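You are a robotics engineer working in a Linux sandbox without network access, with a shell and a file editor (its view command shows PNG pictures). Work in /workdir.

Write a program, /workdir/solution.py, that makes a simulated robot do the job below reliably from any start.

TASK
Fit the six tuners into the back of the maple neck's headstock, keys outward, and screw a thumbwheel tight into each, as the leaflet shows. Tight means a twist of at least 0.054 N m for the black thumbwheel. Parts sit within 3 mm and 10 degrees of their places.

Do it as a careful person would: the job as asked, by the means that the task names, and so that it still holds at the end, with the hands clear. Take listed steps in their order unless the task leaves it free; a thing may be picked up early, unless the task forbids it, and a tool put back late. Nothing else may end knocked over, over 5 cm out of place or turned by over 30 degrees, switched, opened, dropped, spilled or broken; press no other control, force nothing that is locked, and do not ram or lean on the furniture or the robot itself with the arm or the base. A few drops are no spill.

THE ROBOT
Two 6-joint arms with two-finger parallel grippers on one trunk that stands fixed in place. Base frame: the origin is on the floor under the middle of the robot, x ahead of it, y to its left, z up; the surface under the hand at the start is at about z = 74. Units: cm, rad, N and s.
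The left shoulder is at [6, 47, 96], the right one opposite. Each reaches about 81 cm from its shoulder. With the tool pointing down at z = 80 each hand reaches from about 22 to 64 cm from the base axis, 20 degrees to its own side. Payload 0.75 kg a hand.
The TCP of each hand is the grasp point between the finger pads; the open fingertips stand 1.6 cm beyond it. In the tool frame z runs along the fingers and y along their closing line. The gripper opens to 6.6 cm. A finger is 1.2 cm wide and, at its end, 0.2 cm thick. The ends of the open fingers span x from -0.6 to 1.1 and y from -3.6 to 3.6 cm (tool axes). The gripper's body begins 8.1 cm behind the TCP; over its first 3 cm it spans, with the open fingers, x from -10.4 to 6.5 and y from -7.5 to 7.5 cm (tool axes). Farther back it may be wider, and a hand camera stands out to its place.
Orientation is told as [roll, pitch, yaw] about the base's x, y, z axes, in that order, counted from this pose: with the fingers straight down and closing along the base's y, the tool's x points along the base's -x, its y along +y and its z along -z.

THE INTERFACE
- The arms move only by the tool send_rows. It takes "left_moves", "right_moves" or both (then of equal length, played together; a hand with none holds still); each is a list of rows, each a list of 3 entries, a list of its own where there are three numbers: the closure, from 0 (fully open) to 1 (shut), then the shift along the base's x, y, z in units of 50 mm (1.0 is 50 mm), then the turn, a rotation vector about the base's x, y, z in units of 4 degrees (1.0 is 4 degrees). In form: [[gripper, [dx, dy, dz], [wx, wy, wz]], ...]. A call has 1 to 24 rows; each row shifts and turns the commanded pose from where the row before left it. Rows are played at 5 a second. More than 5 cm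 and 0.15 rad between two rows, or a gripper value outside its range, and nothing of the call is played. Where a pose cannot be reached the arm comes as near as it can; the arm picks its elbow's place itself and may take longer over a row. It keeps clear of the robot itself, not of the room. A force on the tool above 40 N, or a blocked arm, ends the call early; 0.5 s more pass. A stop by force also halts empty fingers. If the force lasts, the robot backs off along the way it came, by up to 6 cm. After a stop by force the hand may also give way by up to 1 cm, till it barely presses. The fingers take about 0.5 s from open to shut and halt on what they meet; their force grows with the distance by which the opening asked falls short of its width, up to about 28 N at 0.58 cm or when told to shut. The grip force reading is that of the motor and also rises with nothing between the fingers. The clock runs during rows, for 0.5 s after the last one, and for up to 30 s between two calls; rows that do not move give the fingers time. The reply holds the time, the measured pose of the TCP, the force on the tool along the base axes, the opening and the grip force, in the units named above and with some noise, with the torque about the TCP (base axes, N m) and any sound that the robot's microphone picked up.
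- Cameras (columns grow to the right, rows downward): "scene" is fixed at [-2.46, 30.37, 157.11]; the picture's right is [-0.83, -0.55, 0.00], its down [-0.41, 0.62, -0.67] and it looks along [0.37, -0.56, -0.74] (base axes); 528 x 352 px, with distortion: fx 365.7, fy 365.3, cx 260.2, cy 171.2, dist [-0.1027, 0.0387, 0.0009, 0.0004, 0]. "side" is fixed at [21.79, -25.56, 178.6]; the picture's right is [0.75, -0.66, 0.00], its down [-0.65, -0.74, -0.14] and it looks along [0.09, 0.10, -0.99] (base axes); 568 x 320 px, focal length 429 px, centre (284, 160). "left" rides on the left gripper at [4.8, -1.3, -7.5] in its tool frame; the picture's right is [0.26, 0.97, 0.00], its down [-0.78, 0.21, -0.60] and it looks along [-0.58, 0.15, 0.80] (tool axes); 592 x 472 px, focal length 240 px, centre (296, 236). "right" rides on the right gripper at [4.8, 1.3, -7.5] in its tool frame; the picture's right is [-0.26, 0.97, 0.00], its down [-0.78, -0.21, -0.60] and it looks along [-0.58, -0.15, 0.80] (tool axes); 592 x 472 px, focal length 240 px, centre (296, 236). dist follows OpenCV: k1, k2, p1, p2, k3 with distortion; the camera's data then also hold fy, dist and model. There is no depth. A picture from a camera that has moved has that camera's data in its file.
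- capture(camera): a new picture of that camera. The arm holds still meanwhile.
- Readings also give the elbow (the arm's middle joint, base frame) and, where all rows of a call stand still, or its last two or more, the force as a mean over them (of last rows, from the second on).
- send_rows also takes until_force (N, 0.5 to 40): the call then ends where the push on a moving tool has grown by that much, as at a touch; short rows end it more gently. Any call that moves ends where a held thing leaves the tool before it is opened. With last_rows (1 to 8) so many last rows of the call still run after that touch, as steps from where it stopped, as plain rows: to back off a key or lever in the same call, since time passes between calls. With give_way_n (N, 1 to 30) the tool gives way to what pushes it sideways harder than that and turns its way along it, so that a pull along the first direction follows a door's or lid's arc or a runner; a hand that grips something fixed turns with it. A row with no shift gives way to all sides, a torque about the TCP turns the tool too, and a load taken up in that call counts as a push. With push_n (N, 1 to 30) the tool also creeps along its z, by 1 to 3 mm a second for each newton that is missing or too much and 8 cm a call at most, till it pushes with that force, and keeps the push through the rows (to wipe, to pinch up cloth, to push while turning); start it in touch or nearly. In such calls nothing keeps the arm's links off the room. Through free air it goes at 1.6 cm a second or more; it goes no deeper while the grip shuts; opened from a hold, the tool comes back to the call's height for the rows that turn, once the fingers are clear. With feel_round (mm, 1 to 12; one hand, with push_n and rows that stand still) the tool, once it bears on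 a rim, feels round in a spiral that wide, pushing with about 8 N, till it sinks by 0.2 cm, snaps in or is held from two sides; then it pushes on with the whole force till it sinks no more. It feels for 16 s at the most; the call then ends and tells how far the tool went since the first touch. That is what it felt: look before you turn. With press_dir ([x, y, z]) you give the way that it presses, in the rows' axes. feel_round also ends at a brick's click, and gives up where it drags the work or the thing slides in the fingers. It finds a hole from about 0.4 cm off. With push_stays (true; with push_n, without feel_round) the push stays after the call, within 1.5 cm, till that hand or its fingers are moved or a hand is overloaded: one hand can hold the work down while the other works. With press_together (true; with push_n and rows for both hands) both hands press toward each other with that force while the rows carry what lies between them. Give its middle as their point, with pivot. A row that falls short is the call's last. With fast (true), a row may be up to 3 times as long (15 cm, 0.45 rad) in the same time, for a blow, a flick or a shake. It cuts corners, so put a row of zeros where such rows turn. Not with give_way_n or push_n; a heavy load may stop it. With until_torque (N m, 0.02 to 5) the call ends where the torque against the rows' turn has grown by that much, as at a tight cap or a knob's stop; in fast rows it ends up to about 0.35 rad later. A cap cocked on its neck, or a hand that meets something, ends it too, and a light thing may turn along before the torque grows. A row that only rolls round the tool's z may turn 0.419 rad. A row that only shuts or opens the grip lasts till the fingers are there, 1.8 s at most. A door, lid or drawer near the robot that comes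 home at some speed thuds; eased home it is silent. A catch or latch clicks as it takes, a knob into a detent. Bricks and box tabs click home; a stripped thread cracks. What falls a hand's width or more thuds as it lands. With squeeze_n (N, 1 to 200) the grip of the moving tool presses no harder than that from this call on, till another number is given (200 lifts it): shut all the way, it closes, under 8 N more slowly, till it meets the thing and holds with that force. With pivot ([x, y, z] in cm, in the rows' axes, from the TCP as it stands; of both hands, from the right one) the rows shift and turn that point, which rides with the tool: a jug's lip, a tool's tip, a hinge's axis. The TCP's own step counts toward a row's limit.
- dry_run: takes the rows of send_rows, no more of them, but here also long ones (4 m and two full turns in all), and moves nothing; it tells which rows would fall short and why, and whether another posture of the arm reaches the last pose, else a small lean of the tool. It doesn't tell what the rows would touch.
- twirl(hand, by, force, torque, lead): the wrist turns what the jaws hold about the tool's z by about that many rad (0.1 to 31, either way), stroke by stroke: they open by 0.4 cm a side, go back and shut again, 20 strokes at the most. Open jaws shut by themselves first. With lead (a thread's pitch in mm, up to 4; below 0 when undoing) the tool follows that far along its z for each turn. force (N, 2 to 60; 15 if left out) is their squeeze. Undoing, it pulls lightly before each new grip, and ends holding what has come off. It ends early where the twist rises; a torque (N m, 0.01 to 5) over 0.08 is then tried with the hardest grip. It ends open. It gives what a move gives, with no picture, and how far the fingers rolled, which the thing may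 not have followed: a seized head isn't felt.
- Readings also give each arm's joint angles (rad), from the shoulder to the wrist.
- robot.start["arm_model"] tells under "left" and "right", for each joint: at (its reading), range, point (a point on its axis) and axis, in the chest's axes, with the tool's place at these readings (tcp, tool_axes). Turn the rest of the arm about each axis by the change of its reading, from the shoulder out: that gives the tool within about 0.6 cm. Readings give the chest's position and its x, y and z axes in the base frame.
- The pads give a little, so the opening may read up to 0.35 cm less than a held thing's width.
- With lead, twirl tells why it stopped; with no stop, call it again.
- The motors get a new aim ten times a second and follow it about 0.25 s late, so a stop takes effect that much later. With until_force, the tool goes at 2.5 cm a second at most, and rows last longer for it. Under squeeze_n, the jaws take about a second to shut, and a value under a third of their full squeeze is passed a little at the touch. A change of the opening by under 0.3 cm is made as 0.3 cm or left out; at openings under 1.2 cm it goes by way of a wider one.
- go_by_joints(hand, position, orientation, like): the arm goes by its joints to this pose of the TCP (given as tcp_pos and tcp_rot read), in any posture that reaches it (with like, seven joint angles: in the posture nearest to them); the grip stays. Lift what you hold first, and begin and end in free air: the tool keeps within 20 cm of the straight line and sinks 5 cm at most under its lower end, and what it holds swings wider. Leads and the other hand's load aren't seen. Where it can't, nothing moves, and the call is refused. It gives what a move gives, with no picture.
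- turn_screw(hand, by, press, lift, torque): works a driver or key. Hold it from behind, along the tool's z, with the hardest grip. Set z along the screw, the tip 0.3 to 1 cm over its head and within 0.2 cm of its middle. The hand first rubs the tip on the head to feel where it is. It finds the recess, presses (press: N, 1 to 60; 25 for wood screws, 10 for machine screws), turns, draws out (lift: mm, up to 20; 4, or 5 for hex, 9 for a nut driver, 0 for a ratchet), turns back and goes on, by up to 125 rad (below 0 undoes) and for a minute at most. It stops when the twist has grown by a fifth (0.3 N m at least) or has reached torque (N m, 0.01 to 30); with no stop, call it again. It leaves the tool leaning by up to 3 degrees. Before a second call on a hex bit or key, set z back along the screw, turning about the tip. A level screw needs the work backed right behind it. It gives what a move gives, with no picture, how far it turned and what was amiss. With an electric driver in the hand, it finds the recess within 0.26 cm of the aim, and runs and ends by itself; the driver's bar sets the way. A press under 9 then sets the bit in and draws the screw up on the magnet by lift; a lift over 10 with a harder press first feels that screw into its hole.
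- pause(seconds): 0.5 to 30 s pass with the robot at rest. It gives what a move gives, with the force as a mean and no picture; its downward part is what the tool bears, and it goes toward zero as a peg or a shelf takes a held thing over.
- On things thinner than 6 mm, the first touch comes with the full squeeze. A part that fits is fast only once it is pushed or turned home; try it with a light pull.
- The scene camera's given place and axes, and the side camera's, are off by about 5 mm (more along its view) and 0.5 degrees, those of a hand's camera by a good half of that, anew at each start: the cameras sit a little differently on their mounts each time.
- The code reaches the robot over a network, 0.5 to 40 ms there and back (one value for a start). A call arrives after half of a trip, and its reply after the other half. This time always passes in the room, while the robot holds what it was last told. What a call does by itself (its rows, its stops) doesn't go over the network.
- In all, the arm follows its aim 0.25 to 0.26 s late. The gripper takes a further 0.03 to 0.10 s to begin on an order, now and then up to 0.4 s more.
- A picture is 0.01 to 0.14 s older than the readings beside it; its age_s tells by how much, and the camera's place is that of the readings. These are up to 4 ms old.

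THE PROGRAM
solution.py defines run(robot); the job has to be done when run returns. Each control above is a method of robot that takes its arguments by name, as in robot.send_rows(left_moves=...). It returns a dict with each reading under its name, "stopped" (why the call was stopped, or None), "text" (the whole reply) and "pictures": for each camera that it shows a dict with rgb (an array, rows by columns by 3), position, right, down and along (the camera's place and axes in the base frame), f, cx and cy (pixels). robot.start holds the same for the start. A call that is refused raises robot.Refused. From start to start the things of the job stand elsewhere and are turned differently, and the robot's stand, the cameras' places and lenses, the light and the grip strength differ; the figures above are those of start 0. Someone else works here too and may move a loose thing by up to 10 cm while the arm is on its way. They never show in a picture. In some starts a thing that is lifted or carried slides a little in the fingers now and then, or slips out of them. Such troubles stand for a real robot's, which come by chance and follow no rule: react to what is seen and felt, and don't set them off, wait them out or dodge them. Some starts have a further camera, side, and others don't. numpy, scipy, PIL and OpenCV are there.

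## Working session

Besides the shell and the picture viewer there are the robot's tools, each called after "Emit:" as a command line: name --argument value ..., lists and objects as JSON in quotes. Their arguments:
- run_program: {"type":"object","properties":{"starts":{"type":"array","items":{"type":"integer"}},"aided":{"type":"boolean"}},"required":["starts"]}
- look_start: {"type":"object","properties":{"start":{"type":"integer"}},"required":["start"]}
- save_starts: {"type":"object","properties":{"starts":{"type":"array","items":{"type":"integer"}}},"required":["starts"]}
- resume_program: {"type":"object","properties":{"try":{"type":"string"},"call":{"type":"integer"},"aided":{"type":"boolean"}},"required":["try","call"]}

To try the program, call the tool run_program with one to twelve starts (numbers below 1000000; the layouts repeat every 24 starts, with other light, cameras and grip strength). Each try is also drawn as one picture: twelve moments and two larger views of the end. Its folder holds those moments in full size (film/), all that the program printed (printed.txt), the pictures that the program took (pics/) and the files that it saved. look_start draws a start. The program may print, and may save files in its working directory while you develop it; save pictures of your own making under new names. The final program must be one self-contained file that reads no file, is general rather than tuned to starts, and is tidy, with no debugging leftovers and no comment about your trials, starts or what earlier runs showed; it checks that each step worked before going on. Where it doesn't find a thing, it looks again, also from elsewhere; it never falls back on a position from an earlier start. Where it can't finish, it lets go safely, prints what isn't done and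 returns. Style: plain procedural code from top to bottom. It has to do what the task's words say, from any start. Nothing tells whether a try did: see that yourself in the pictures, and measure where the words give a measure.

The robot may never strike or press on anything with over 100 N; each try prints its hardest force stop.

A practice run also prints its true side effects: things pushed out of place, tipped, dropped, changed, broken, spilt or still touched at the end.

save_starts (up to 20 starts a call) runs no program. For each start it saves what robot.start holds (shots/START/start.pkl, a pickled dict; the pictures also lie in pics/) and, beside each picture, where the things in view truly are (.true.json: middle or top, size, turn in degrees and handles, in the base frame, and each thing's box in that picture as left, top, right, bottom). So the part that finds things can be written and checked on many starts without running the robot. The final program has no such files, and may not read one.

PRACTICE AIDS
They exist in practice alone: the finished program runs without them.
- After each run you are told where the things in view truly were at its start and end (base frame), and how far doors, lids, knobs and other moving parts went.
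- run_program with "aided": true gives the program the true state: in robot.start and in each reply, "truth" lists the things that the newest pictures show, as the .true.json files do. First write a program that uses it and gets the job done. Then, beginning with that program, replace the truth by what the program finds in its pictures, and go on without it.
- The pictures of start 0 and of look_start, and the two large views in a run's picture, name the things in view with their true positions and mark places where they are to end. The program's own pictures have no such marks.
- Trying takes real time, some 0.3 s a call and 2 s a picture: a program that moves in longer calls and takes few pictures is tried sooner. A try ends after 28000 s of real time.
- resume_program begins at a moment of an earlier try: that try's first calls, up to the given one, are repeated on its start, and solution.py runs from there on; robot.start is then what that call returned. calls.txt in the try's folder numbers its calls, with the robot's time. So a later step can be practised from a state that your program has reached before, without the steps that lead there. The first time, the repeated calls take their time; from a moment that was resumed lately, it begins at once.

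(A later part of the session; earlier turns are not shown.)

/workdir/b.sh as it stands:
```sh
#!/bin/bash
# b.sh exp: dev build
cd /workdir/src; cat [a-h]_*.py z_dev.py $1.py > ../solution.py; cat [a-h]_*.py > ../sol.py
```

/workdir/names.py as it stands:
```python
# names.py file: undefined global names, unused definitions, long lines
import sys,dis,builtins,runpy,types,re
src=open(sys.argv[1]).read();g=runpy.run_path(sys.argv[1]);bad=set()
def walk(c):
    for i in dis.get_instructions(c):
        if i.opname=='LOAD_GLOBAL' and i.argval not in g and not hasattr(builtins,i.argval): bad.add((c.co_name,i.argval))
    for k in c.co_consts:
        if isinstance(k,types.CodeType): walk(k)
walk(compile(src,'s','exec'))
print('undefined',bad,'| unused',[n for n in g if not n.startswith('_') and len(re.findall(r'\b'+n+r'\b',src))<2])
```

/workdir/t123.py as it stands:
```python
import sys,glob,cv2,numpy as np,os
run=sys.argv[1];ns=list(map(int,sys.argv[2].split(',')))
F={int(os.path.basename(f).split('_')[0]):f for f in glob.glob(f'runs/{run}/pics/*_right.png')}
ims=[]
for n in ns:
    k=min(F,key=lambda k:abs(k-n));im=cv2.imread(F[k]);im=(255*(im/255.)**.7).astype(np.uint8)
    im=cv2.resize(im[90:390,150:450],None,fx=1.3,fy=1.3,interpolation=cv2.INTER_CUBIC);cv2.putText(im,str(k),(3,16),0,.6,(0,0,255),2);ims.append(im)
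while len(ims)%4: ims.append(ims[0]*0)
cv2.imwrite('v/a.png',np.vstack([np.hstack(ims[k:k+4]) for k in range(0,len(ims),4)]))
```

View /workdir/v/a.png

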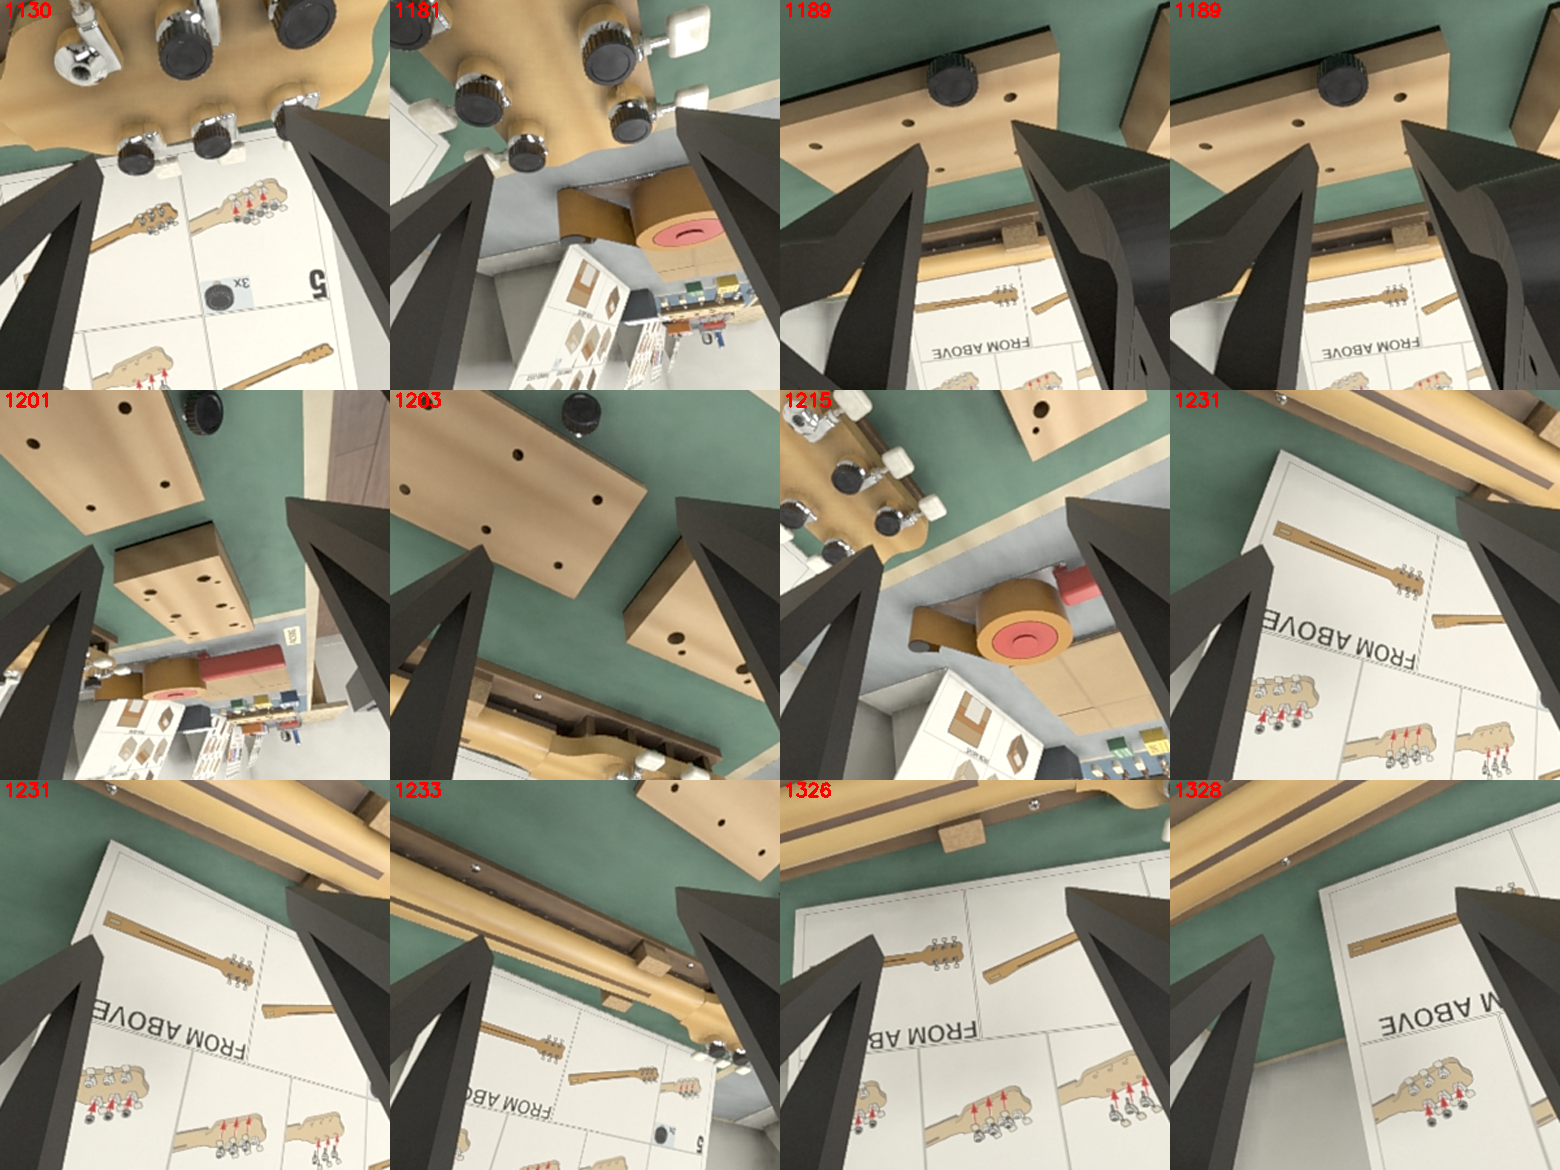

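```bash
cd /workdir && sed -i 's/im\[90:390,150:450\]/im[20:320,150:450]/' t123.py && python3 t123.py 064_start453 1247,1256,1258,1266,1270,1282,1298,1300,1302,1377,1396,1398; ls runs/064_start453/pics | grep png | cut -d_ -f1 | sort -n | awk '$1>1395 && $1<1480' | tr '\n' ' '
```

```text
1396 1398 1400 1402 1414 1416 1418 1420 1436 1440 1452 1454 1456 1458 1460 1462 1464 1466 1468 1470 1472 1474 1476 1478 
```

View /workdir/v/a.png

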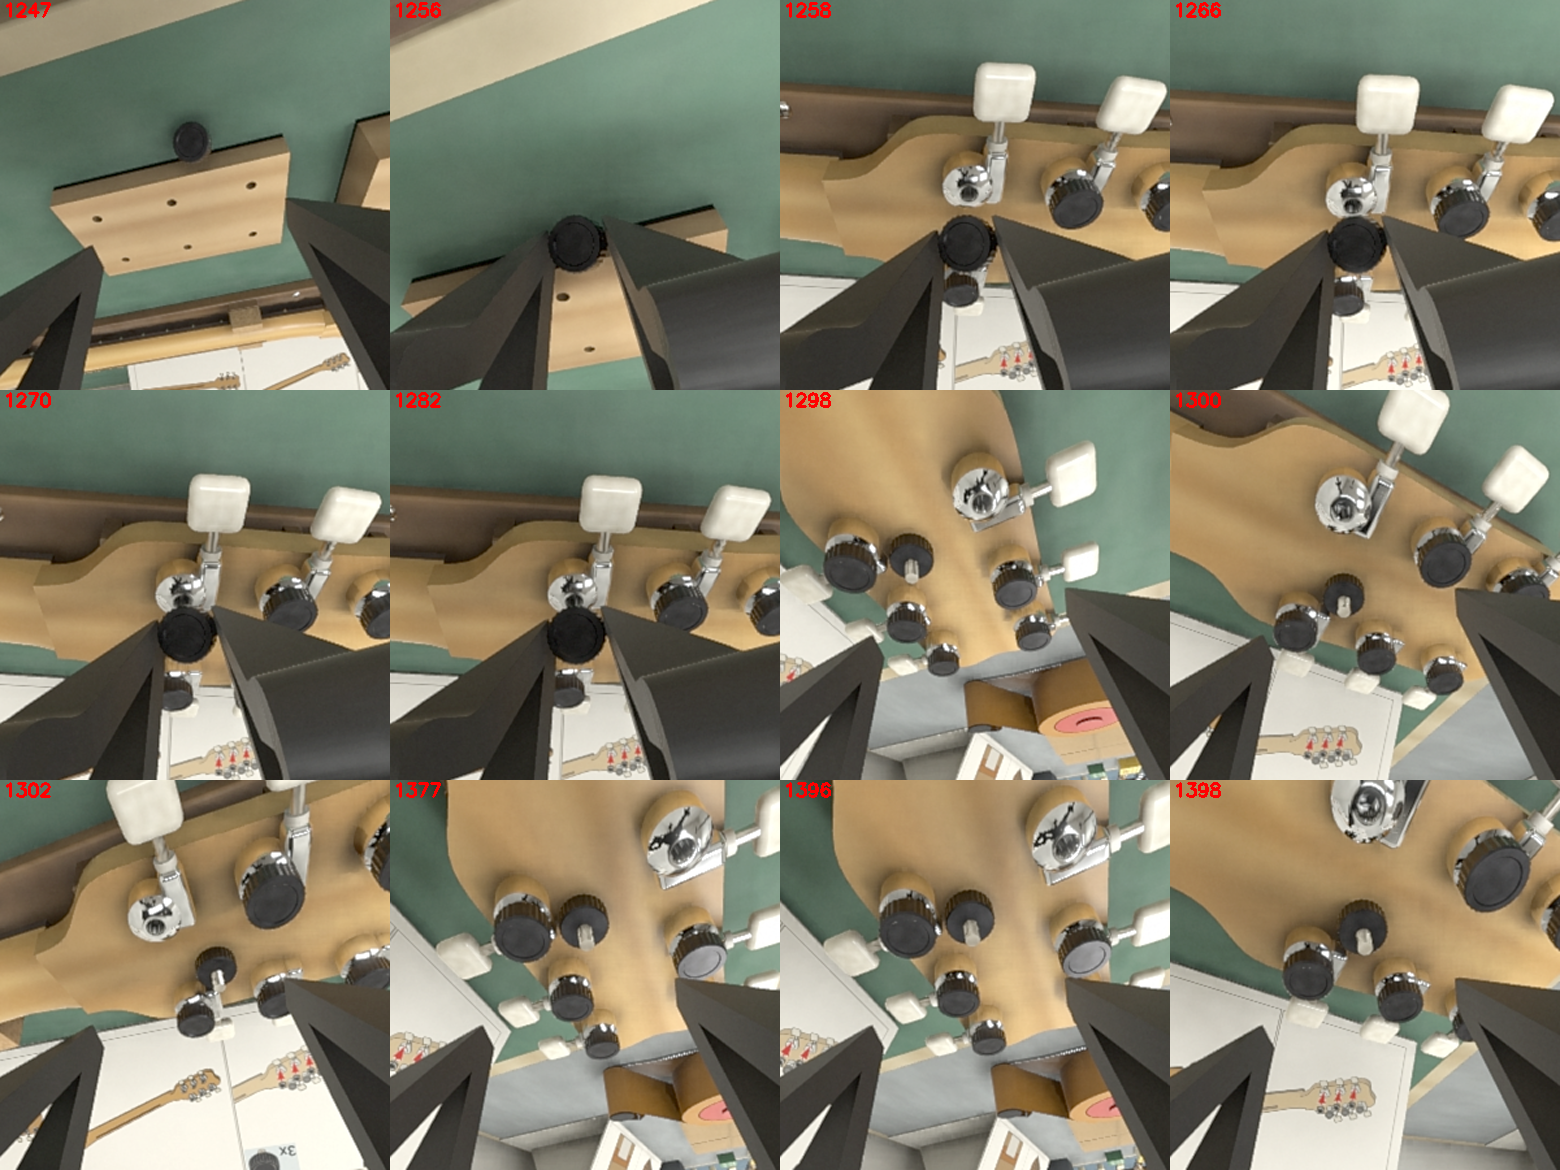

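```bash
cd /workdir && python3 t123.py 064_start453 1402,1414,1416,1420,1436,1440,1452,1454,1456,1458,1460,1462; cat runs/064_start453/pics/1440_right.json;  cat runs/064_start453/pics/1282_right.json; cat runs/064_start453/pics/1270_right.json
```

```text
{"position": [44.62, -8.7, 89.28], "right": [0.0858, 0.991, 0.1026], "down": [0.5819, -0.1335, 0.8022], "along": [0.8087, -0.0091, -0.5882], "f": 240.2, "cx": 296.0, "cy": 236.0, "age_s": 0.021}{"position": [44.99, -9.81, 89.29], "right": [-0.0835, 0.992, 0.0944], "down": [0.6533, -0.0171, 0.757], "along": [0.7526, 0.1249, -0.6466], "f": 240.2, "cx": 296.0, "cy": 236.0, "age_s": 0.032}{"position": [45.1, -9.77, 89.21], "right": [-0.0902, 0.9917, 0.0917], "down": [0.6596, -0.0095, 0.7516], "along": [0.7462, 0.1283, -0.6533], "f": 240.2, "cx": 296.0, "cy": 236.0, "age_s": 0.032}
```

View /workdir/v/a.png

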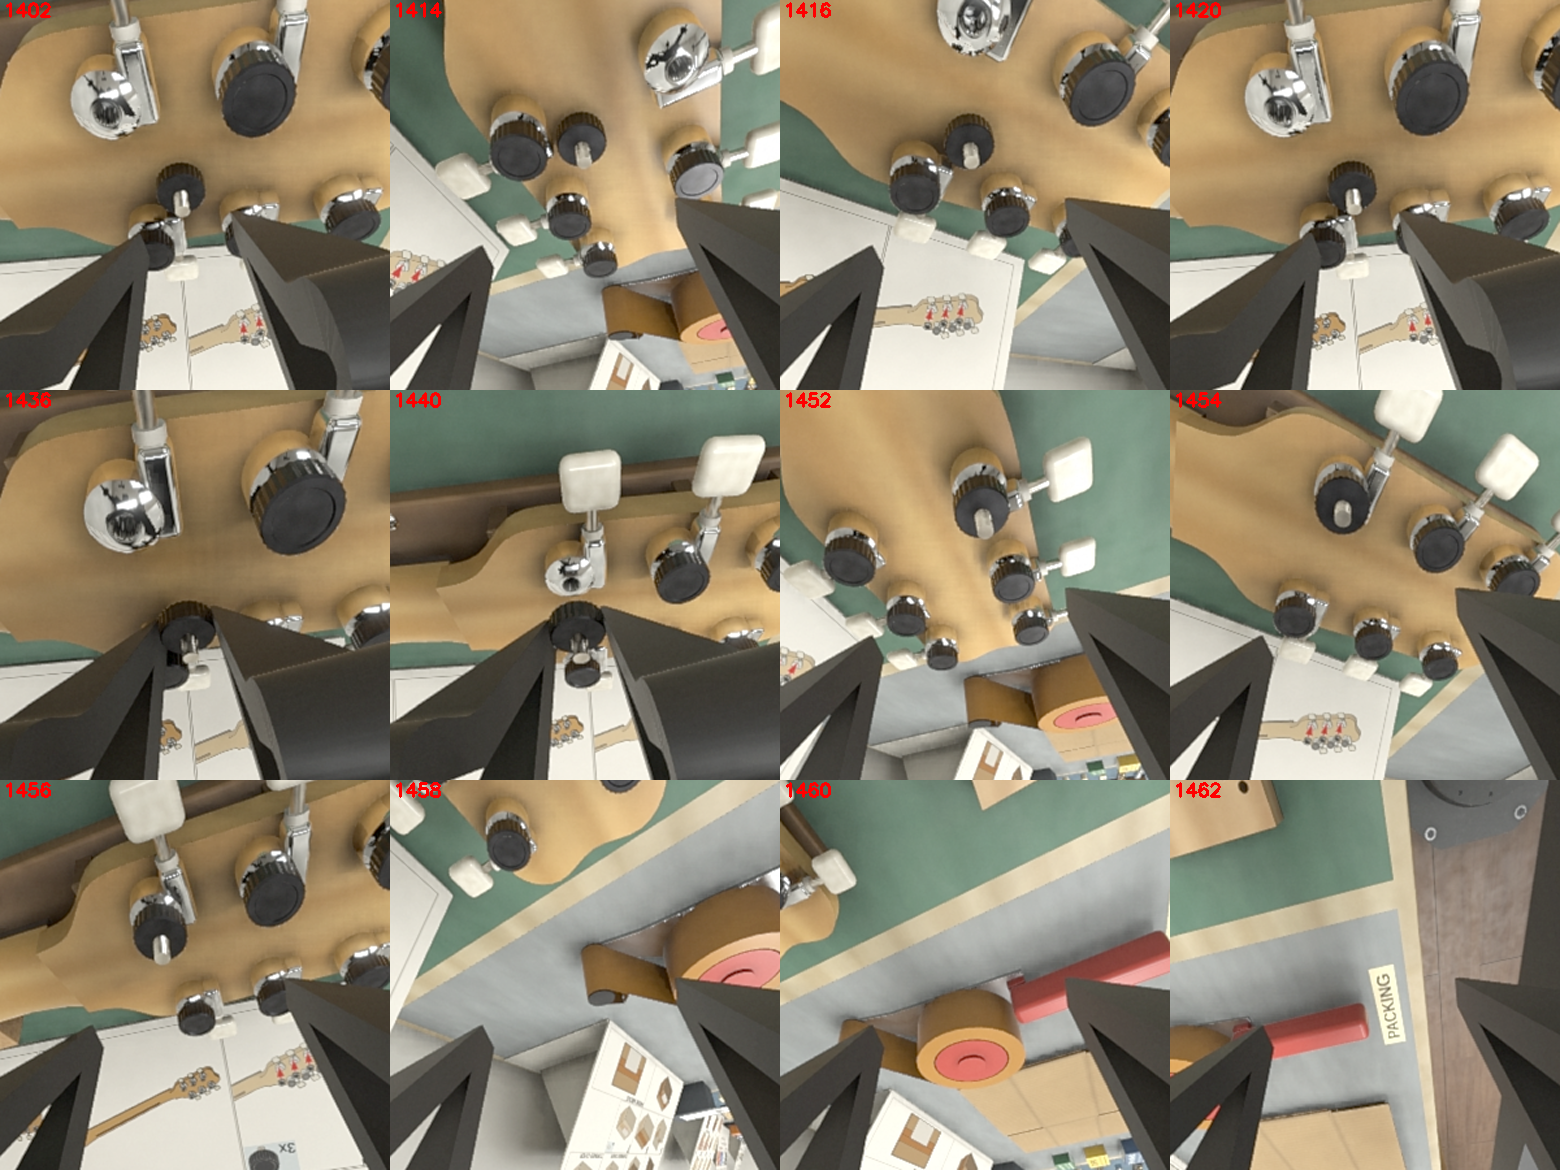

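```bash
cd /workdir && cat src/d_parts.py src/e_find.py
```

```text
# ---------------------------------------------------------------- the parts' shapes

def cone(*rings, middle=(0, 0)):
    """Corner points of a round piece along z, from pairs of radius and height."""
    angles = np.linspace(0, 2 * np.pi, 24, endpoint=False)
    return np.vstack([np.c_[middle[0] + r * np.cos(angles), middle[1] + r * np.sin(angles), np.full(24, z)]
                      for r, z in rings])


def rounded_box(low, high, radius):
    ways = np.array([way for way in np.ndindex(5, 5, 5) if way != (2, 2, 2)]) - 2.0
    ways = ways[(ways != 0).all(1) | (np.abs(ways).max(1) == 2)]
    corners = [np.where(ways + tie > 0, np.subtract(high, radius), np.add(low, radius))
               for tie in np.array(list(np.ndindex(2, 2, 2))) - 0.5]
    return np.unique(np.vstack([corner + radius * unit(ways) for corner in corners]), axis=0)


def tuner_pieces(side):
    """Key, drum, gear box, collar, shaft, bushing, post and pin. The origin is the middle of the
    face that rests on the wood; z points to the dome, and y to the key on the treble side."""
    pieces = [rounded_box([-1.84, 2.3, 0.13], [-0.02, 3.9, 0.83], 0.32),
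              cone((0.94, 0), (0.94, 1.02), (0.37, 1.4)),
              rounded_box([-1.32, -0.72, 0], [-0.6, 1.45, 0.92], 0.1),
              cone((0.37, 1.45), (0.37, 1.7), middle=(-0.93, 0.48))[:, [0, 2, 1]],
              cone((0.19, 1.7), (0.19, 2.3), middle=(-0.93, 0.48))[:, [0, 2, 1]],
              cone((0.47, 0), (0.47, -0.87)),
              cone((0.26, 0), (0.26, -2.55)),
              cone((0.12, 0), (0.12, -0.37), middle=(-1.03, 0.82))]
    return [piece * [1, side, 1] for piece in pieces]


PIECES = {"treble": tuner_pieces(1), "bass": tuner_pieces(-1),
          "wheel": [cone((0.93, 0.14), (0.93, 0.75), (0.85, 0.8)), cone((0.19, 0.14), (0.19, -0.8))]}
# The directions of their own that point upward when parts lie loose.
TUNER_RESTS = [(0.987, 0.163, 0), (0.92, 0.115, 0.39), (-0.965, -0.26, 0), (-0.93, -0.28, 0.25),
               (0.07, -0.13, -0.99), (0.5, 0.045, -0.865), (-0.49, -0.21, -0.84), (0.35, 0.935, 0),
               (0, -0.63, 0.78)]
# Height and turn vector of a treble tuner that hangs in a hole: on its pin, half way in, or on its bushing.
TUNER_HUNG = [(0.15, (0.1, 0.125, 0)), (0.55, (-0.3, 0, 0)), (0.9, (0, 0, 0))]
# Where and which way a fingertip can push a tuner round in its hole: on its key, shaft or gear box.
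TWIST_PUSHES = np.array([[(-0.02, 3.1, 0.5), (-1, 0, 0)], [(-1.84, 3.1, 0.5), (1, 0, 0)],
                         [(-0.74, 1.9, 0.5), (-1, 0, 0)], [(-1.32, 1.2, 0.5), (1, 0, 0)],
                         [(-0.95, -0.72, 0.5), (0, 1, 0)]])
RESTS = {"treble": TUNER_RESTS, "bass": TUNER_RESTS, "wheel": [(0, 0, 1), (1, 0, 0), (0.76, 0, 0.65), (0, 0, -1)]}
STOPOVER_RESTS = {"treble": TUNER_RESTS[0:3:2], "bass": TUNER_RESTS[0:3:2], "wheel": RESTS["wheel"][1:3]}


def new_part(kind, point, rot, sunk=False, score=0.0):
    """A part at a pose; a sunk one has its post or stem hidden in a hole."""
    return SimpleNamespace(kind=kind, point=np.array(point, float), rot=rot, sunk=sunk, score=score, hole=None)


def twisted(part, angle):
    return new_part(part.kind, part.point, about_z(angle) @ part.rot, part.sunk)


def shown_pieces(part):
    return PIECES[part.kind][:(1 if part.kind == "wheel" else 5) if part.sunk else None]


def middle_of(part):
    return part.point + part.rot @ [0, 0, 0.45]


def resting(kind, up, level):
    """A part that lies on a level with this direction of its own upward."""
    up = unit(np.multiply(up, [1, -1 if kind == "bass" else 1, 1.0]))
    rot = Rotation.align_vectors([UP], [up])[0].as_matrix()
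    return new_part(kind, [0, 0, level - (np.vstack(PIECES[kind]) @ up).min()], rot)


def hanging(home, height, tilt):
    """A tuner that hangs in a hole, above the pose that it would have if it were home."""
    tilt = np.multiply(tilt, [-1 if home.kind == "bass" else 1, 1, 1])
    return new_part(home.kind, home.point + height * UP, home.rot @ turn(tilt), sunk=True)


def across(along):
    """Two axes square to a direction, and that direction, as columns."""
    along = unit(along)
    right = unit(np.cross(along, np.eye(3)[np.abs(along).argmin()]))
    return np.transpose([right, np.cross(along, right), along])


def outline(pieces, eye, spacing):
    """Points on the outline of convex pieces as seen from an eye, and their outward normals."""
    axes = across(-eye)

    def flat(points):
        local = (points - eye) @ axes
        return local[:, :2] / local[:, 2:] * np.linalg.norm(eye)

    hulls, points, normals, owners = [], [], [], []
    for k, piece in enumerate(pieces):
        corners = piece[cv2.convexHull(np.float32(flat(piece)), returnPoints=False)[:, 0]]
        corners = np.vstack([corners, corners[:1]])
        hulls.append(flat(corners))
        lengths = np.r_[0, np.cumsum(np.linalg.norm(np.diff(hulls[k], axis=0), axis=1))]
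        marks = np.arange(spacing / 2, lengths[-1], spacing)
        edge = np.searchsorted(lengths, marks) - 1
        ways = corners[edge + 1] - corners[edge]
        points.append(corners[edge] + ways * ((marks - lengths[edge]) / np.diff(lengths)[edge])[:, None])
        normals.append(unit(np.cross(ways, points[k] - eye)))
        owners += [k] * len(marks)
    points, normals, owners = np.vstack(points), np.vstack(normals), np.array(owners)
    beside, free = flat(points + 0.12 * normals), np.ones(len(points), bool)
    for k, hull in enumerate(hulls):
        ways, gaps = np.diff(hull, axis=0), beside[:, None] - hull[:-1]
        free &= (owners == k) | (ways[:, 0] * gaps[..., 1] < ways[:, 1] * gaps[..., 0]).any(1)
    return points[free], normals[free]


# ---------------------------------------------------------------- finding parts in pictures

EYES = Rotation.random(400, random_state=0).apply(UP)
OUTLINES = {}


def rough_outlines(part):
    """Outlines of 48 points each, as seen from all of the directions in EYES."""
    if (part.kind, part.sunk) not in OUTLINES:
        rings = [np.hstack(outline(shown_pieces(part), 20 * eye, 0.08)) for eye in EYES]
        OUTLINES[part.kind, part.sunk] = np.array(
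            [ring[np.linspace(0, len(ring) - 1, 48).astype(int)] for ring in rings])
    return OUTLINES[part.kind, part.sunk]


def sees(view, points):
    near = np.linalg.norm(points - view.position, axis=-1) < 36
    return near & (sample(view.free, project(view, points)) > 0.9)


def edge_patch(view, middle):
    """For 16 directions, where near a place an edge has a calm background beyond it; 10 px a cm."""
    axes = across(middle - view.position)
    grid = np.dstack(np.meshgrid(*2 * [np.arange(-140, 140) / 20 + 0.025]))
    pixels = project(view, middle + grid @ axes[:, :2].T)
    tone = cv2.resize(sample(view.tone, pixels), (140, 140), interpolation=cv2.INTER_AREA)
    free = sample(view.free, pixels[::2, ::2]) > 0.9
    dx, dy = cv2.Sobel(tone, -1, 1, 0) / 8, cv2.Sobel(tone, -1, 0, 1) / 8
    xx, xy, yy = (dx * dx).sum(2), (dx * dy).sum(2), (dy * dy).sum(2)
    busy = cv2.blur(np.sqrt(xx + yy), (3, 3))
    maps = []
    for angle in np.arange(16) * np.pi / 8:
        c, s = float(np.cos(angle)), float(np.sin(angle))
        square = np.maximum(c * c * xx + 2 * c * s * xy + s * s * yy, 0)
        beyond = cv2.warpAffine(busy, np.array([[1, 0, -3.5 * c], [0, 1, -3.5 * s]]), (140, 140), borderValue=1)
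        edge = np.sqrt(square) / (np.sqrt(square) + 0.07 + 1.5 * beyond) * (square / (xx + yy + 1e-9)) ** 4
        edge = cv2.GaussianBlur(cv2.dilate(edge * free, np.ones((3, 3), np.uint8)), (0, 0), 0.8)
        maps.append(np.where(free, edge, 0.25))
    return axes, np.float32(maps)


def search(views, spot, guesses, span):
    """Slide and turn each guess about a spot to where it fits roughly best; the best come first."""
    steps = np.arange(-span, span + 0.01, 0.25)
    shifts = np.array([[x, y, 0] for x in steps for y in steps])
    patches = [(view, *edge_patch(view, spot)) for view in views]
    found = []
    for guess in guesses:
        round_part = guess.kind == "wheel" and abs(guess.rot[2, 2]) > 0.99
        rots = np.array([about_z(yaw) @ guess.rot for yaw in np.radians(np.arange(1 if round_part else 36) * 10)])
        origins = np.c_[spot[:2] - (rots @ [0, 0, 0.45])[:, :2], np.full(len(rots), guess.point[2])]
        score = 0
        for view, axes, maps in patches:
            rings = rough_outlines(guess)[((view.position - spot) @ rots @ EYES.T).argmax(1)]
            local = (rings[..., :3] @ rots.transpose(0, 2, 1) + origins[:, None] - view.position) @ axes
            normals = rings[..., 3:] @ rots.transpose(0, 2, 1) @ axes
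            pixels = local[..., :2] / local[..., 2:] * np.linalg.norm(spot - view.position) * 10 + 69.5
            way = np.round(np.arctan2(normals[..., 1], normals[..., 0]) * 8 / np.pi) % 16
            index = (way * 140 * 140 + pixels.round() @ [1, 140]).astype(np.int32)
            moves = ((shifts @ axes[:, :2] * 10).round() @ [1, 140]).astype(np.int32)
            score = score + maps.take(index[..., None] + moves, mode="clip").mean(1) / len(views)
        k, j = np.unravel_index(score.argmax(), score.shape)
        found.append(new_part(guess.kind, origins[k] + shifts[j], rots[k], guess.sunk, score[k, j]))
    return sorted(found, key=lambda part: -part.score)


def nearest_edges(view, points, normals, reach):
    """How far along each normal a likely outline lies within reach, how likely it is, and if it shows."""
    slant = np.linalg.norm(project(view, points + 0.01 * normals) - project(view, points), axis=1) / 0.01 + 1e-3
    count = int(reach * np.median(slant) / 0.5) + 2
    steps = np.arange(-count - 4, count + 10) * 0.5 / slant[:, None]
    line = project(view, points[:, None] + steps[..., None] * normals[:, None])
    steep = 2 * np.linalg.norm(ndimage.gaussian_filter1d(sample(view.tone, line), 1, axis=1, order=1), axis=2)
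    beyond = np.roll(ndimage.uniform_filter1d(steep, 5, axis=1), -7, axis=1)
    likely = steep / (steep + 0.04 + 1.5 * beyond) * (steep == ndimage.maximum_filter1d(steep, 5, axis=1))
    near = (likely * np.exp(-(steps / (reach + 0.5 / slant[:, None])) ** 2))[:, 4:-9]
    rows, best = np.arange(len(points)), near.argmax(1) + 4
    a, b, c = (steep[rows, best + k] for k in (-1, 0, 1))
    offset = steps[rows, best] + np.clip(0.5 * (a - c) / np.minimum(a - 2 * b + c, -1e-6), -1, 1) * 0.5 / slant
    return offset, likely[rows, best], (sample(view.free, line[:, count + 2:count + 9:3]) > 0.9).all(1)


def fit_part(part, views, slack=(0.5, 0.5, 0.2, 0.1, 0.1, 0.2), axes=np.eye(3)):
    """Move a part till its outline lies on the views' edges.

    Slack is how far it may shift along and turn about the axes. The score is the share
    of the outline that edges bear out, less something for the slack used.
    """
    point, rot, change = part.point, part.rot, np.zeros(6)
    hold = (0.15 / np.array(slack)) ** 2
    for reach in (0.35, 0.25, 0.18, 0.12, 0.1):
        rows, offsets, weights = [], [], []
        for view in views:
            points, normals = outline(shown_pieces(part), (view.position - point) @ rot,
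                                      0.1 if part.kind == "wheel" else 0.14)
            points, normals = points @ rot.T, normals @ rot.T
            offset, likely, shows = nearest_edges(view, point + points, normals, reach)
            rows.append(np.c_[normals @ axes, np.cross(points, normals) @ axes][shows])
            offsets.append(offset[shows])
            weights.append(np.clip((likely[shows] - 0.2) / 0.35, 0, 1))
        rows, offsets, weights = np.vstack(rows), np.concatenate(offsets), np.concatenate(weights)
        step = np.zeros(6)
        for _ in range(4):
            weight = weights / (1 + ((offsets - rows @ step) / (0.5 * reach)) ** 2) ** 2
            step = np.linalg.solve(rows.T * weight @ rows + np.diag(hold), rows.T * weight @ offsets - hold * change)
        point, rot, change = point + axes @ step[:3], turn(axes @ step[3:]) @ rot, change + step
    score = (weights * np.exp(-((offsets - rows @ step) / 0.1) ** 2)).sum() / max(len(weights), 20)
    return new_part(part.kind, point, rot, part.sunk, score - 0.02 * np.linalg.norm(change / slack))


def cornerness(view):
    if view.corners is None:
        gray = view.tone.mean(2)
        dx, dy = cv2.Sobel(gray, -1, 1, 0) / 8, cv2.Sobel(gray, -1, 0, 1) / 8
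        a, b, c = (cv2.GaussianBlur(product, (0, 0), 4) for product in (dx * dx, dx * dy, dy * dy))
        view.corners = np.sqrt(np.maximum((a + c) / 2 - np.hypot((a - c) / 2, b), 0))
    return view.corners


def mean_over(views, images, points):
    """The mean of the views' images at points, and the number of views that see each."""
    seen = np.array([sees(view, points) for view in views])
    values = np.array([sample(image, project(view, points)) for view, image in zip(views, images)])
    return (values * seen).sum(0) / np.maximum(seen.sum(0), 1), seen.sum(0)


def busy_spots(views, points):
    """Those of a grid of points at which all views show fine detail, and how much."""
    mean, count = mean_over(views, [np.log(cornerness(view) + 0.005) for view in views], points)
    detail = ndimage.gaussian_filter(np.exp(mean) * (count > 1), 1.5)
    peaks = (detail == ndimage.maximum_filter(detail, 7)) & (detail > 0.018)
    return list(zip(points[peaks], detail[peaks]))


def woodiness(view):
    """1 where a pixel has the warm colour of wood, -1 where it has the mat's green, else nearly 0."""
    red, green, blue = np.log(view.rgb + 8).transpose(2, 0, 1)
    mat = (green - red > 0.15) & (view.free > 0)
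    wood = red - blue > 0.5 + (np.median((red - blue)[mat]) if mat.any() else 0)
    return np.float32(np.where(wood, 1, np.where(mat, -1, -0.3)))


# ---------------------------------------------------------------- the bench

def prism(middle, top, half=(0, 0), yaw=0.0, radius=0.0):
    """An upright obstacle: a rectangle, widened by a radius, up to a height."""
    return np.array([middle[0], middle[1], yaw, half[0], half[1], radius, top])


def beside(prisms, points):
    """The level distances from points (..., 3) to the prisms' sides, as (..., prisms)."""
    x, y, yaw, half_x, half_y, radius, _ = np.float32(prisms).T
    dx, dy = points[..., :1] - x, points[..., 1:2] - y
    u = np.abs(dx * np.cos(yaw) + dy * np.sin(yaw)) - half_x
    v = np.abs(dy * np.cos(yaw) - dx * np.sin(yaw)) - half_y
    return np.hypot(np.maximum(u, 0), np.maximum(v, 0)) + np.minimum(np.maximum(u, v), 0) - radius


def bench_grid(head, z):
    x, y = np.meshgrid(np.arange(-29.5, 11, 0.25), np.arange(-58, 21, 0.25), indexing="ij")
    return np.dstack([x + head.point[0], y + head.point[1], np.full(x.shape, z)])


def fixed_prisms(head):
    """What stands fixed round the headstock, and the robot's stand."""
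    yaw = turn_vector(head.rot)[2]
    return [prism(head.point + head.rot @ [x, y, 0], top, half, yaw)
            for (x, y), half, top in FIXTURES] + [prism((0, 0), STAND_Z, (STAND_X, 99))]


def match_block(points, votes, half):
    """The place and yaw at which a rectangle matches a grid of votes best."""
    cells = np.dstack(np.meshgrid(*2 * [np.arange(-11, 11.1, 0.25)], indexing="ij"))
    options = []
    for yaw in np.radians(np.arange(0, 180, 2)):
        gap = beside([prism((0, 0), 0, half, yaw)], cells)[..., 0]
        pattern = np.clip(-gap / 0.2, -1, 1) * np.clip(2 - np.abs(gap) * 1.5, 0.2 * (gap < 0), 1)
        match = cv2.filter2D(np.float32(votes), -1, pattern / np.abs(pattern).sum(), borderType=cv2.BORDER_CONSTANT)
        middle = points.reshape(-1, 3)[match.argmax()]
        options.append((match.max(), prism(middle, middle[2], half, yaw)))
    return max(options, key=lambda option: option[0])


def find_blocks(views, head):
    """The two wooden blocks that the parts came in, as prisms."""
    images, options = [woodiness(view) for view in views], []
    grids = [bench_grid(head, top) for _, top in BLOCKS]
    votes = [mean_over(views, images, points)[0] for points in grids]
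    for order in ((0, 1), (1, 0)):
        total, blocks = 0, []
        for k in order:
            free = beside(blocks + fixed_prisms(head)[1:], grids[k]).min(-1) > 0.5
            match, block = match_block(grids[k], votes[k] * free, BLOCKS[k][0])
            total, blocks = total + match, blocks + [block] * int(match > 0.3)
        options.append((total, blocks))
    return max(options, key=lambda option: option[0])[1]


def guesses_on(level, kinds):
    """The ways in which parts can lie on a level, or stand in a hole there."""
    guesses = [resting(kind, up, level) for kind in kinds for up in RESTS[kind]]
    if level > TABLE_Z:
        homes = [new_part(kind, [0, 0, level], np.eye(3), sunk=True) for kind in kinds]
        guesses += homes + [hanging(home, *way) for home in homes if home.kind != "wheel" for way in TUNER_HUNG]
    return guesses


def belief(part):
    """A fit's score, weighed: chrome outlines score lower, and wheels mostly stand upright."""
    return part.score + (0.12 if part.kind != "wheel" else 0.04 * (part.rot[2, 2] > 0.95))


def identify(views, spot, guesses, span=1.25):
    """The guess that the views bear out best near a spot."""
    views = sorted((view for view in views if sees(view, spot[None])[0]),
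                   key=lambda view: np.linalg.norm(view.position - spot))[:4]
    if len(views) < 2:
        return new_part("wheel", spot, np.eye(3))
    rough = search(views, spot, guesses, span)
    tried = [part for part in rough if part.kind == "wheel"][:5] + [part for part in rough if part.kind != "wheel"][:5]
    return max((fit_part(part, views) for part in tried if part.score > 0.25), key=belief, default=rough[0])


def part_prisms(part):
    prisms = []
    for piece in shown_pieces(part):
        points = part.point + piece @ part.rot.T
        middle, size, angle = cv2.minAreaRect(np.float32(points[:, :2]))
        radius = min(size) * (0.2 if len(piece) > 100 else 0.45)
        prisms.append(prism(middle, points[:, 2].max(), np.divide(size, 2) - radius, np.radians(angle), radius))
    return prisms


def overlap(part, other):
    middles = np.array([part.point + part.rot @ piece.mean(0) for piece in shown_pieces(part)[:2]])
    return beside(part_prisms(other), middles).min() < 0.35


def find_parts(views, bench):
    """The tuners and thumbwheels, not yet known, that the views show on the mat, the blocks and the headstock."""
    fixed, known, found = fixed_prisms(bench.head), bench.loose + fitted_parts(bench), []
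    standing = fixed[2:] + [one for part in known for one in part_prisms(part)]
    kinds = [kind for kind in KINDS if still_loose(bench, kind)]
    for support in fixed[:2] + bench.blocks:
        taken = [one for one in standing if one[-1] > support[-1]]
        for spot, detail in busy_spots(views, bench_grid(bench.head, support[-1] + 1)):
            level = level_under(bench, spot, 0.5 if support[-1] > TABLE_Z else 0.2)
            if kinds and level == support[-1] and beside([support], spot) < 0.5 and beside(taken, spot).min() > 0.3:
                part = identify(views, spot, guesses_on(level, kinds if detail > 0.05 else ["wheel"]))
                # The headstock's holes and edges bear out a false guess more easily.
                if belief(part) > (0.73 if level == FACE_Z else 0.56):
                    found.append(part)
    parts = []
    for part in sorted(found, key=belief, reverse=True):
        if not any(overlap(part, other) for other in parts + known):
            parts.append(part)
    return parts


def note_parts(views, bench):
    """Add what the views show to the loose parts, and forget doubtful ones beyond the number that there are."""
    parts, bench.loose = sorted(bench.loose + find_parts(views, bench), key=belief, reverse=True), []
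    for kind in KINDS:
        count = still_loose(bench, kind)
        bench.loose += [part for k, part in enumerate(part for part in parts if part.kind == kind)
                        if k < count or (count and belief(part) > 0.7)]


def still_loose(bench, kind):
    return COUNTS[kind] - sum(part.kind == kind for part in fitted_parts(bench))


def level_under(bench, point, margin=0):
    """The top of what a part would rest on there."""
    supports = np.array(fixed_prisms(bench.head)[:2] + bench.blocks)
    return supports[beside(supports, point) < margin, -1].max()


def fitted_parts(bench):
    return [part for part in bench.tuners + bench.wheels if part is not None]


def obstacles(bench, *but):
    parts = [part for part in bench.loose + fitted_parts(bench) if not any(part is other for other in but)]
    return np.array(fixed_prisms(bench.head) + bench.blocks + [one for part in parts for one in part_prisms(part)])
```

```bash
cd /workdir && cp solution.py final_v12.py && ./b.sh x3 && python3 names.py sol.py
```

```text
undefined set() | unused ['run']
```

Emit:
run_program --starts '[453]' --aided true

```text
start 453: the program ran to its end; ended at 2821 s after 1383 calls; force stops 0; side effects: none; picture: runs/065_start453/film.png
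truly, at the start (base frame, cm): treble side tuner middle [34.5, 6.7, 75.3], turned -112.0 degrees; treble side tuner middle [40.5, -5.5, 76.6], turned -90.0 degrees; treble side tuner middle [40.5, -11.0, 76.6], turned -90.0 degrees; bass side tuner middle [27.0, 5.2, 75.3], turned -42.0 degrees; bass side tuner middle [33.1, -5.5, 76.6], turned -90.0 degrees; bass side tuner middle [33.1, -11.0, 76.6], turned -90.0 degrees; black thumbwheel middle [31.9, -22.2, 75.5], turned -108.0 degrees; black thumbwheel middle [29.6, -41.9, 74.8], turned -147.0 degrees; black thumbwheel middle [43.8, -47.9, 74.8], turned -82.0 degrees; black thumbwheel middle [28.4, -18.1, 74.8], turned -147.0 degrees; black thumbwheel middle [45.5, -26.9, 74.8], turned 141.0 degrees; black thumbwheel middle [45.5, -43.8, 74.8], turned -52.0 degrees; tuner block middle [36.8, -5.8, 75.6], turned -90.0 degrees; maple guitar neck middle [54.3, -29.2, 77.6], turned -90.0 degrees; thumbwheel block middle [36.2, -24.8, 74.8], turned -90.0 degrees; red tape gun middle [45.7, 19.4, 76.9], turned 2.0 degrees
truly, at the end (base frame, cm): treble side tuner middle [58.6, -7.7, 78.0], turned -93.0 degrees; treble side tuner middle [58.6, 0.3, 78.0], turned -94.0 degrees; treble side tuner middle [58.6, -3.7, 78.0], turned -93.0 degrees; bass side tuner middle [50.2, -7.5, 78.0], turned -94.0 degrees; bass side tuner middle [50.3, 0.5, 78.0], turned -94.0 degrees; bass side tuner middle [50.2, -3.5, 78.0], turned -94.0 degrees; black thumbwheel middle [51.7, -8.0, 80.0], turned 139.0 degrees; black thumbwheel middle [51.7, 0.0, 80.0], turned -52.0 degrees; black thumbwheel middle [57.1, -8.0, 80.0], turned 41.0 degrees; black thumbwheel middle [57.1, 0.0, 80.0], turned 125.0 degrees; black thumbwheel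 middle [57.1, -4.1, 80.0], turned -135.0 degrees; black thumbwheel middle [51.7, -4.0, 80.0], turned 21.0 degrees; maple guitar neck middle [54.3, -28.3, 77.6], turned -90.0 degrees; thumbwheel block middle [36.4, -24.6, 74.8], turned -91.0 degrees; brown carton right bottom flap middle [34.8, 39.0, 74.4], turned to -0.0 degrees (shut 90.0, open 0.0); brown carton back bottom flap middle [34.4, 42.5, 75.1], turned to 0.0 degrees (shut 90.0, open 0.0)
truly, parts that move: brown carton right bottom flap turns from 90 (shut) to 0 (open) degrees: -0 at the start, -0 to -0 on the way, -0 at the end; brown carton back bottom flap turns from 90 (shut) to 0 (open) degrees: 0 at the start, 0 to 0 on the way, 0 at the end; brown carton right wall turns from 90 (shut) to 0 (open) degrees: 2 at the start, 2 to 2 on the way, 2 at the end
END MARK 333333 turns[3.8 3.7 3.8 3.9 3.8 3.9] 2821.0
```

```bash
cd /workdir && tail -n 45 runs/065_start453/out.txt | cut -c1-230; cmp <(head -n 400 runs/065_start453/calls.txt) <(head -n 400 runs/064_start453/calls.txt)
```

```text
[1085 2249s c2] review: 4 head[54.8  -4.44] true[array([54.76, -4.47])] n=1 b*[52.13 -4.43 78.64] y-92 t0 s0.73 |true[-0.02  0.01 -0.05] y-91 t0
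        w*[52.13 -4.42 80.03] y-0 t0 s0.90 |true[0.04 0.05 0.07] y-155 t0
[1085 2249s c2] next_step: MARK 333123 turns[3.8 3.7 3.8 0.  2.5 3.9]
[1085 2249s c0] plan_strokes: l30 [97.71 -2.29]
[1132 2353s c2] review: 4 head[54.8  -4.44] true[array([54.76, -4.47])] n=1 b*[52.14 -4.42 78.66] y-95 t0 s0.73 |true[ 0.04  0.02 -0.07] y-94 t0
        w*[52.15 -4.42 79.99] y-0 t0 s0.93 |true[0.02 0.04 0.01] y21 t0
[1132 2353s c2] next_step: MARK 333133 turns[3.8 3.7 3.8 0.  3.8 3.9]
[1138 2364s c2] inspect: w*[ 32.33 -22.51  75.36] y-1 t4 s0.83 |true[ 0.04 -0.07  0.14] y-108 t6 n=1
!! 1145 take 2375.7 ['stopped in row 2 (right hand): the held thing left the tool; the commanded pose is now the measured one']
[1147 2378s c0] take: False w1.8 h1 l34 s1 open3.0 
[1147 2378s c2] next_step: MARK 333133 turns[3.8 3.7 3.8 0.  3.8 3.9]
[1155 2392s c0] inspect: None n=0
[1191 2433s c5] survey: [[37.0, -6.2, 77.2], [36.5, -25.2, 75.6]]
     w[ 31.33 -21.38  74.92] y145 t92 s0.68 |true[ 0.13  0.   -0.02] y-115 t90
[1191 2433s c5] next_step: MARK 333133 turns[3.8 3.7 3.8 0.  3.8 3.9]
[1197 2448s c1] inspect: w[ 31.39 -21.28  74.89] y-28 t89 s0.79 |true[ 0.07 -0.09  0.01] y-115 t90 n=1
[1205 2460s c0] take: True w1.8 h-27 l34 s0 open1.79 w[ 31.28 -21.21  76.18] y-35 t88 s0.00 |true[ 0.08 -0.17  0.02] y-115 t90
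[1206 2460s c0] check_hold: True open1.79 at[-0.45  0.02  0.17] hold[-0.11 -0.02  0.47] z[-0.82  0.   -0.57] w[ 31.3 -21.2  76.2] y-35 t88 s0.00 |true[ 0.06 -0.17  0.  ] y-115 t90
[1210 2472s c0] check_hold: True open1.79 at[-0.46  0.01  0.17] hold[-0.13 -0.01  0.47] z[-0.82  0.   -0.57] w[52.02 -8.49 81.85] y180 t0 s0.00 |true[ 0.05 -0.09 -0.05] y142 t2
[1210 2472s c0] carry: w*[52.08 -8.45 80.3 ] y180 t0 s0.00 hole3 h0 l55 flip s-0
[1212 2475s c0] insert: True off[ 0.05  0.11 -0.01] w[52.13 -8.35 80.29] y-180 t1 s0.00 |true[ 0.03 -0.03  0.01] y143 t1
[1222 2490s c1] review: 3 head[54.8  -4.44] true[array([54.76, -4.47])] n=0 b*[52.16 -8.39 78.64] y-91 t0 s0.77 |true[-0.05  0.08 -0.05] y-91 t0
        w*[52.15 -8.39 80.22] y-0 t0 s0.87 |true[0.02 0.01 0.08] y143 t0
[1222 2490s c3] next_step: MARK 333233 turns[3.8 3.7 3.8 0.  3.8 3.9]
[1222 2490s c0] plan_strokes: l20 [ 99.91 -10.09]
     w[1228] grip_wheel True dz -0.13 open 1.79
[1296 2660s c1] review: 3 head[54.8  -4.44] true[array([54.76, -4.47])] n=0 b*[52.15 -8.36 78.63] y-91 t1 s0.75 |true[-0.05  0.05 -0.03] y-91 t0
        w*[52.15 -8.37 80.01] y-0 t0 s0.90 |true[ 0.01 -0.    0.09] y-10 t0
[1296 2660s c1] next_step: MARK 333233 turns[3.8 3.7 3.8 2.4 3.8 3.9]
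[1296 2660s c0] plan_strokes: l20 [ 99.91 -10.09]
[1345 2768s c1] review: 3 head[54.8  -4.44] true[array([54.76, -4.47])] n=0 b*[52.12 -8.43 78.66] y-95 t0 s0.78 |true[-0.05  0.04 -0.06] y-94 t0
        w*[52.12 -8.43 79.98] y-0 t0 s0.91 |true[0.04 0.06 0.02] y139 t0
[1351 2777s c1] review: 2 head[54.8  -4.44] true[array([54.76, -4.47])] n=0 t*[57.55 -0.41 78.62] y-94 t0 s0.58 |true[ 0.03  0.04 -0.03] y-94 t0
        w*[57.57 -0.4  79.98] y0 t0 s0.90 |true[-0.    0.03  0.02] y125 t0
[1357 2784s c1] review: 1 head[54.8  -4.44] true[array([54.76, -4.47])] n=0 t*[57.57 -4.41 78.61] y-93 t1 s0.61 |true[ 0.02  0.01 -0.02] y-93 t0
        w*[57.57 -4.44 79.94] y0 t0 s0.89 |true[-0.01 -0.04  0.06] y-135 t0
[1364 2794s c1] review: 0 head[54.8  -4.44] true[array([54.76, -4.47])] n=0 t*[57.52 -8.39 78.58] y-94 t1 s0.62 |true[0.07 0.   0.03] y-93 t0
        w*[57.52 -8.45 79.93] y0 t0 s0.89 |true[0.04 0.07 0.07] y41 t0
[1370 2801s c1] review: 5 head[54.8  -4.44] true[array([54.76, -4.47])] n=0 b*[52.15 -0.42 78.64] y-94 t1 s0.72 |true[ 0.04  0.05 -0.06] y-94 t0
        w*[52.15 -0.43 79.99] y0 t0 s0.93 |true[0.01 0.05 0.01] y-52 t0
[1376 2808s c1] review: 4 head[54.8  -4.44] true[array([54.76, -4.47])] n=0 b*[52.15 -4.44 78.67] y-95 t0 s0.74 |true[-0.07  0.04 -0.07] y-94 t0
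        w*[52.14 -4.43 79.99] y-0 t0 s0.91 |true[0.02 0.06 0.01] y21 t0
[1382 2817s c1] review: 3 head[54.8  -4.44] true[array([54.76, -4.47])] n=0 b*[52.12 -8.44 78.64] y-95 t0 s0.79 |true[-0.05  0.04 -0.04] y-94 t0
        w*[52.12 -8.43 79.97] y-0 t0 s0.91 |true[0.04 0.05 0.03] y139 t0
[1382 2817s c5] next_step: MARK 333333 turns[3.8 3.7 3.8 3.9 3.8 3.9]
/dev/fd/63 /dev/fd/62 differ: byte 3, line 1
```

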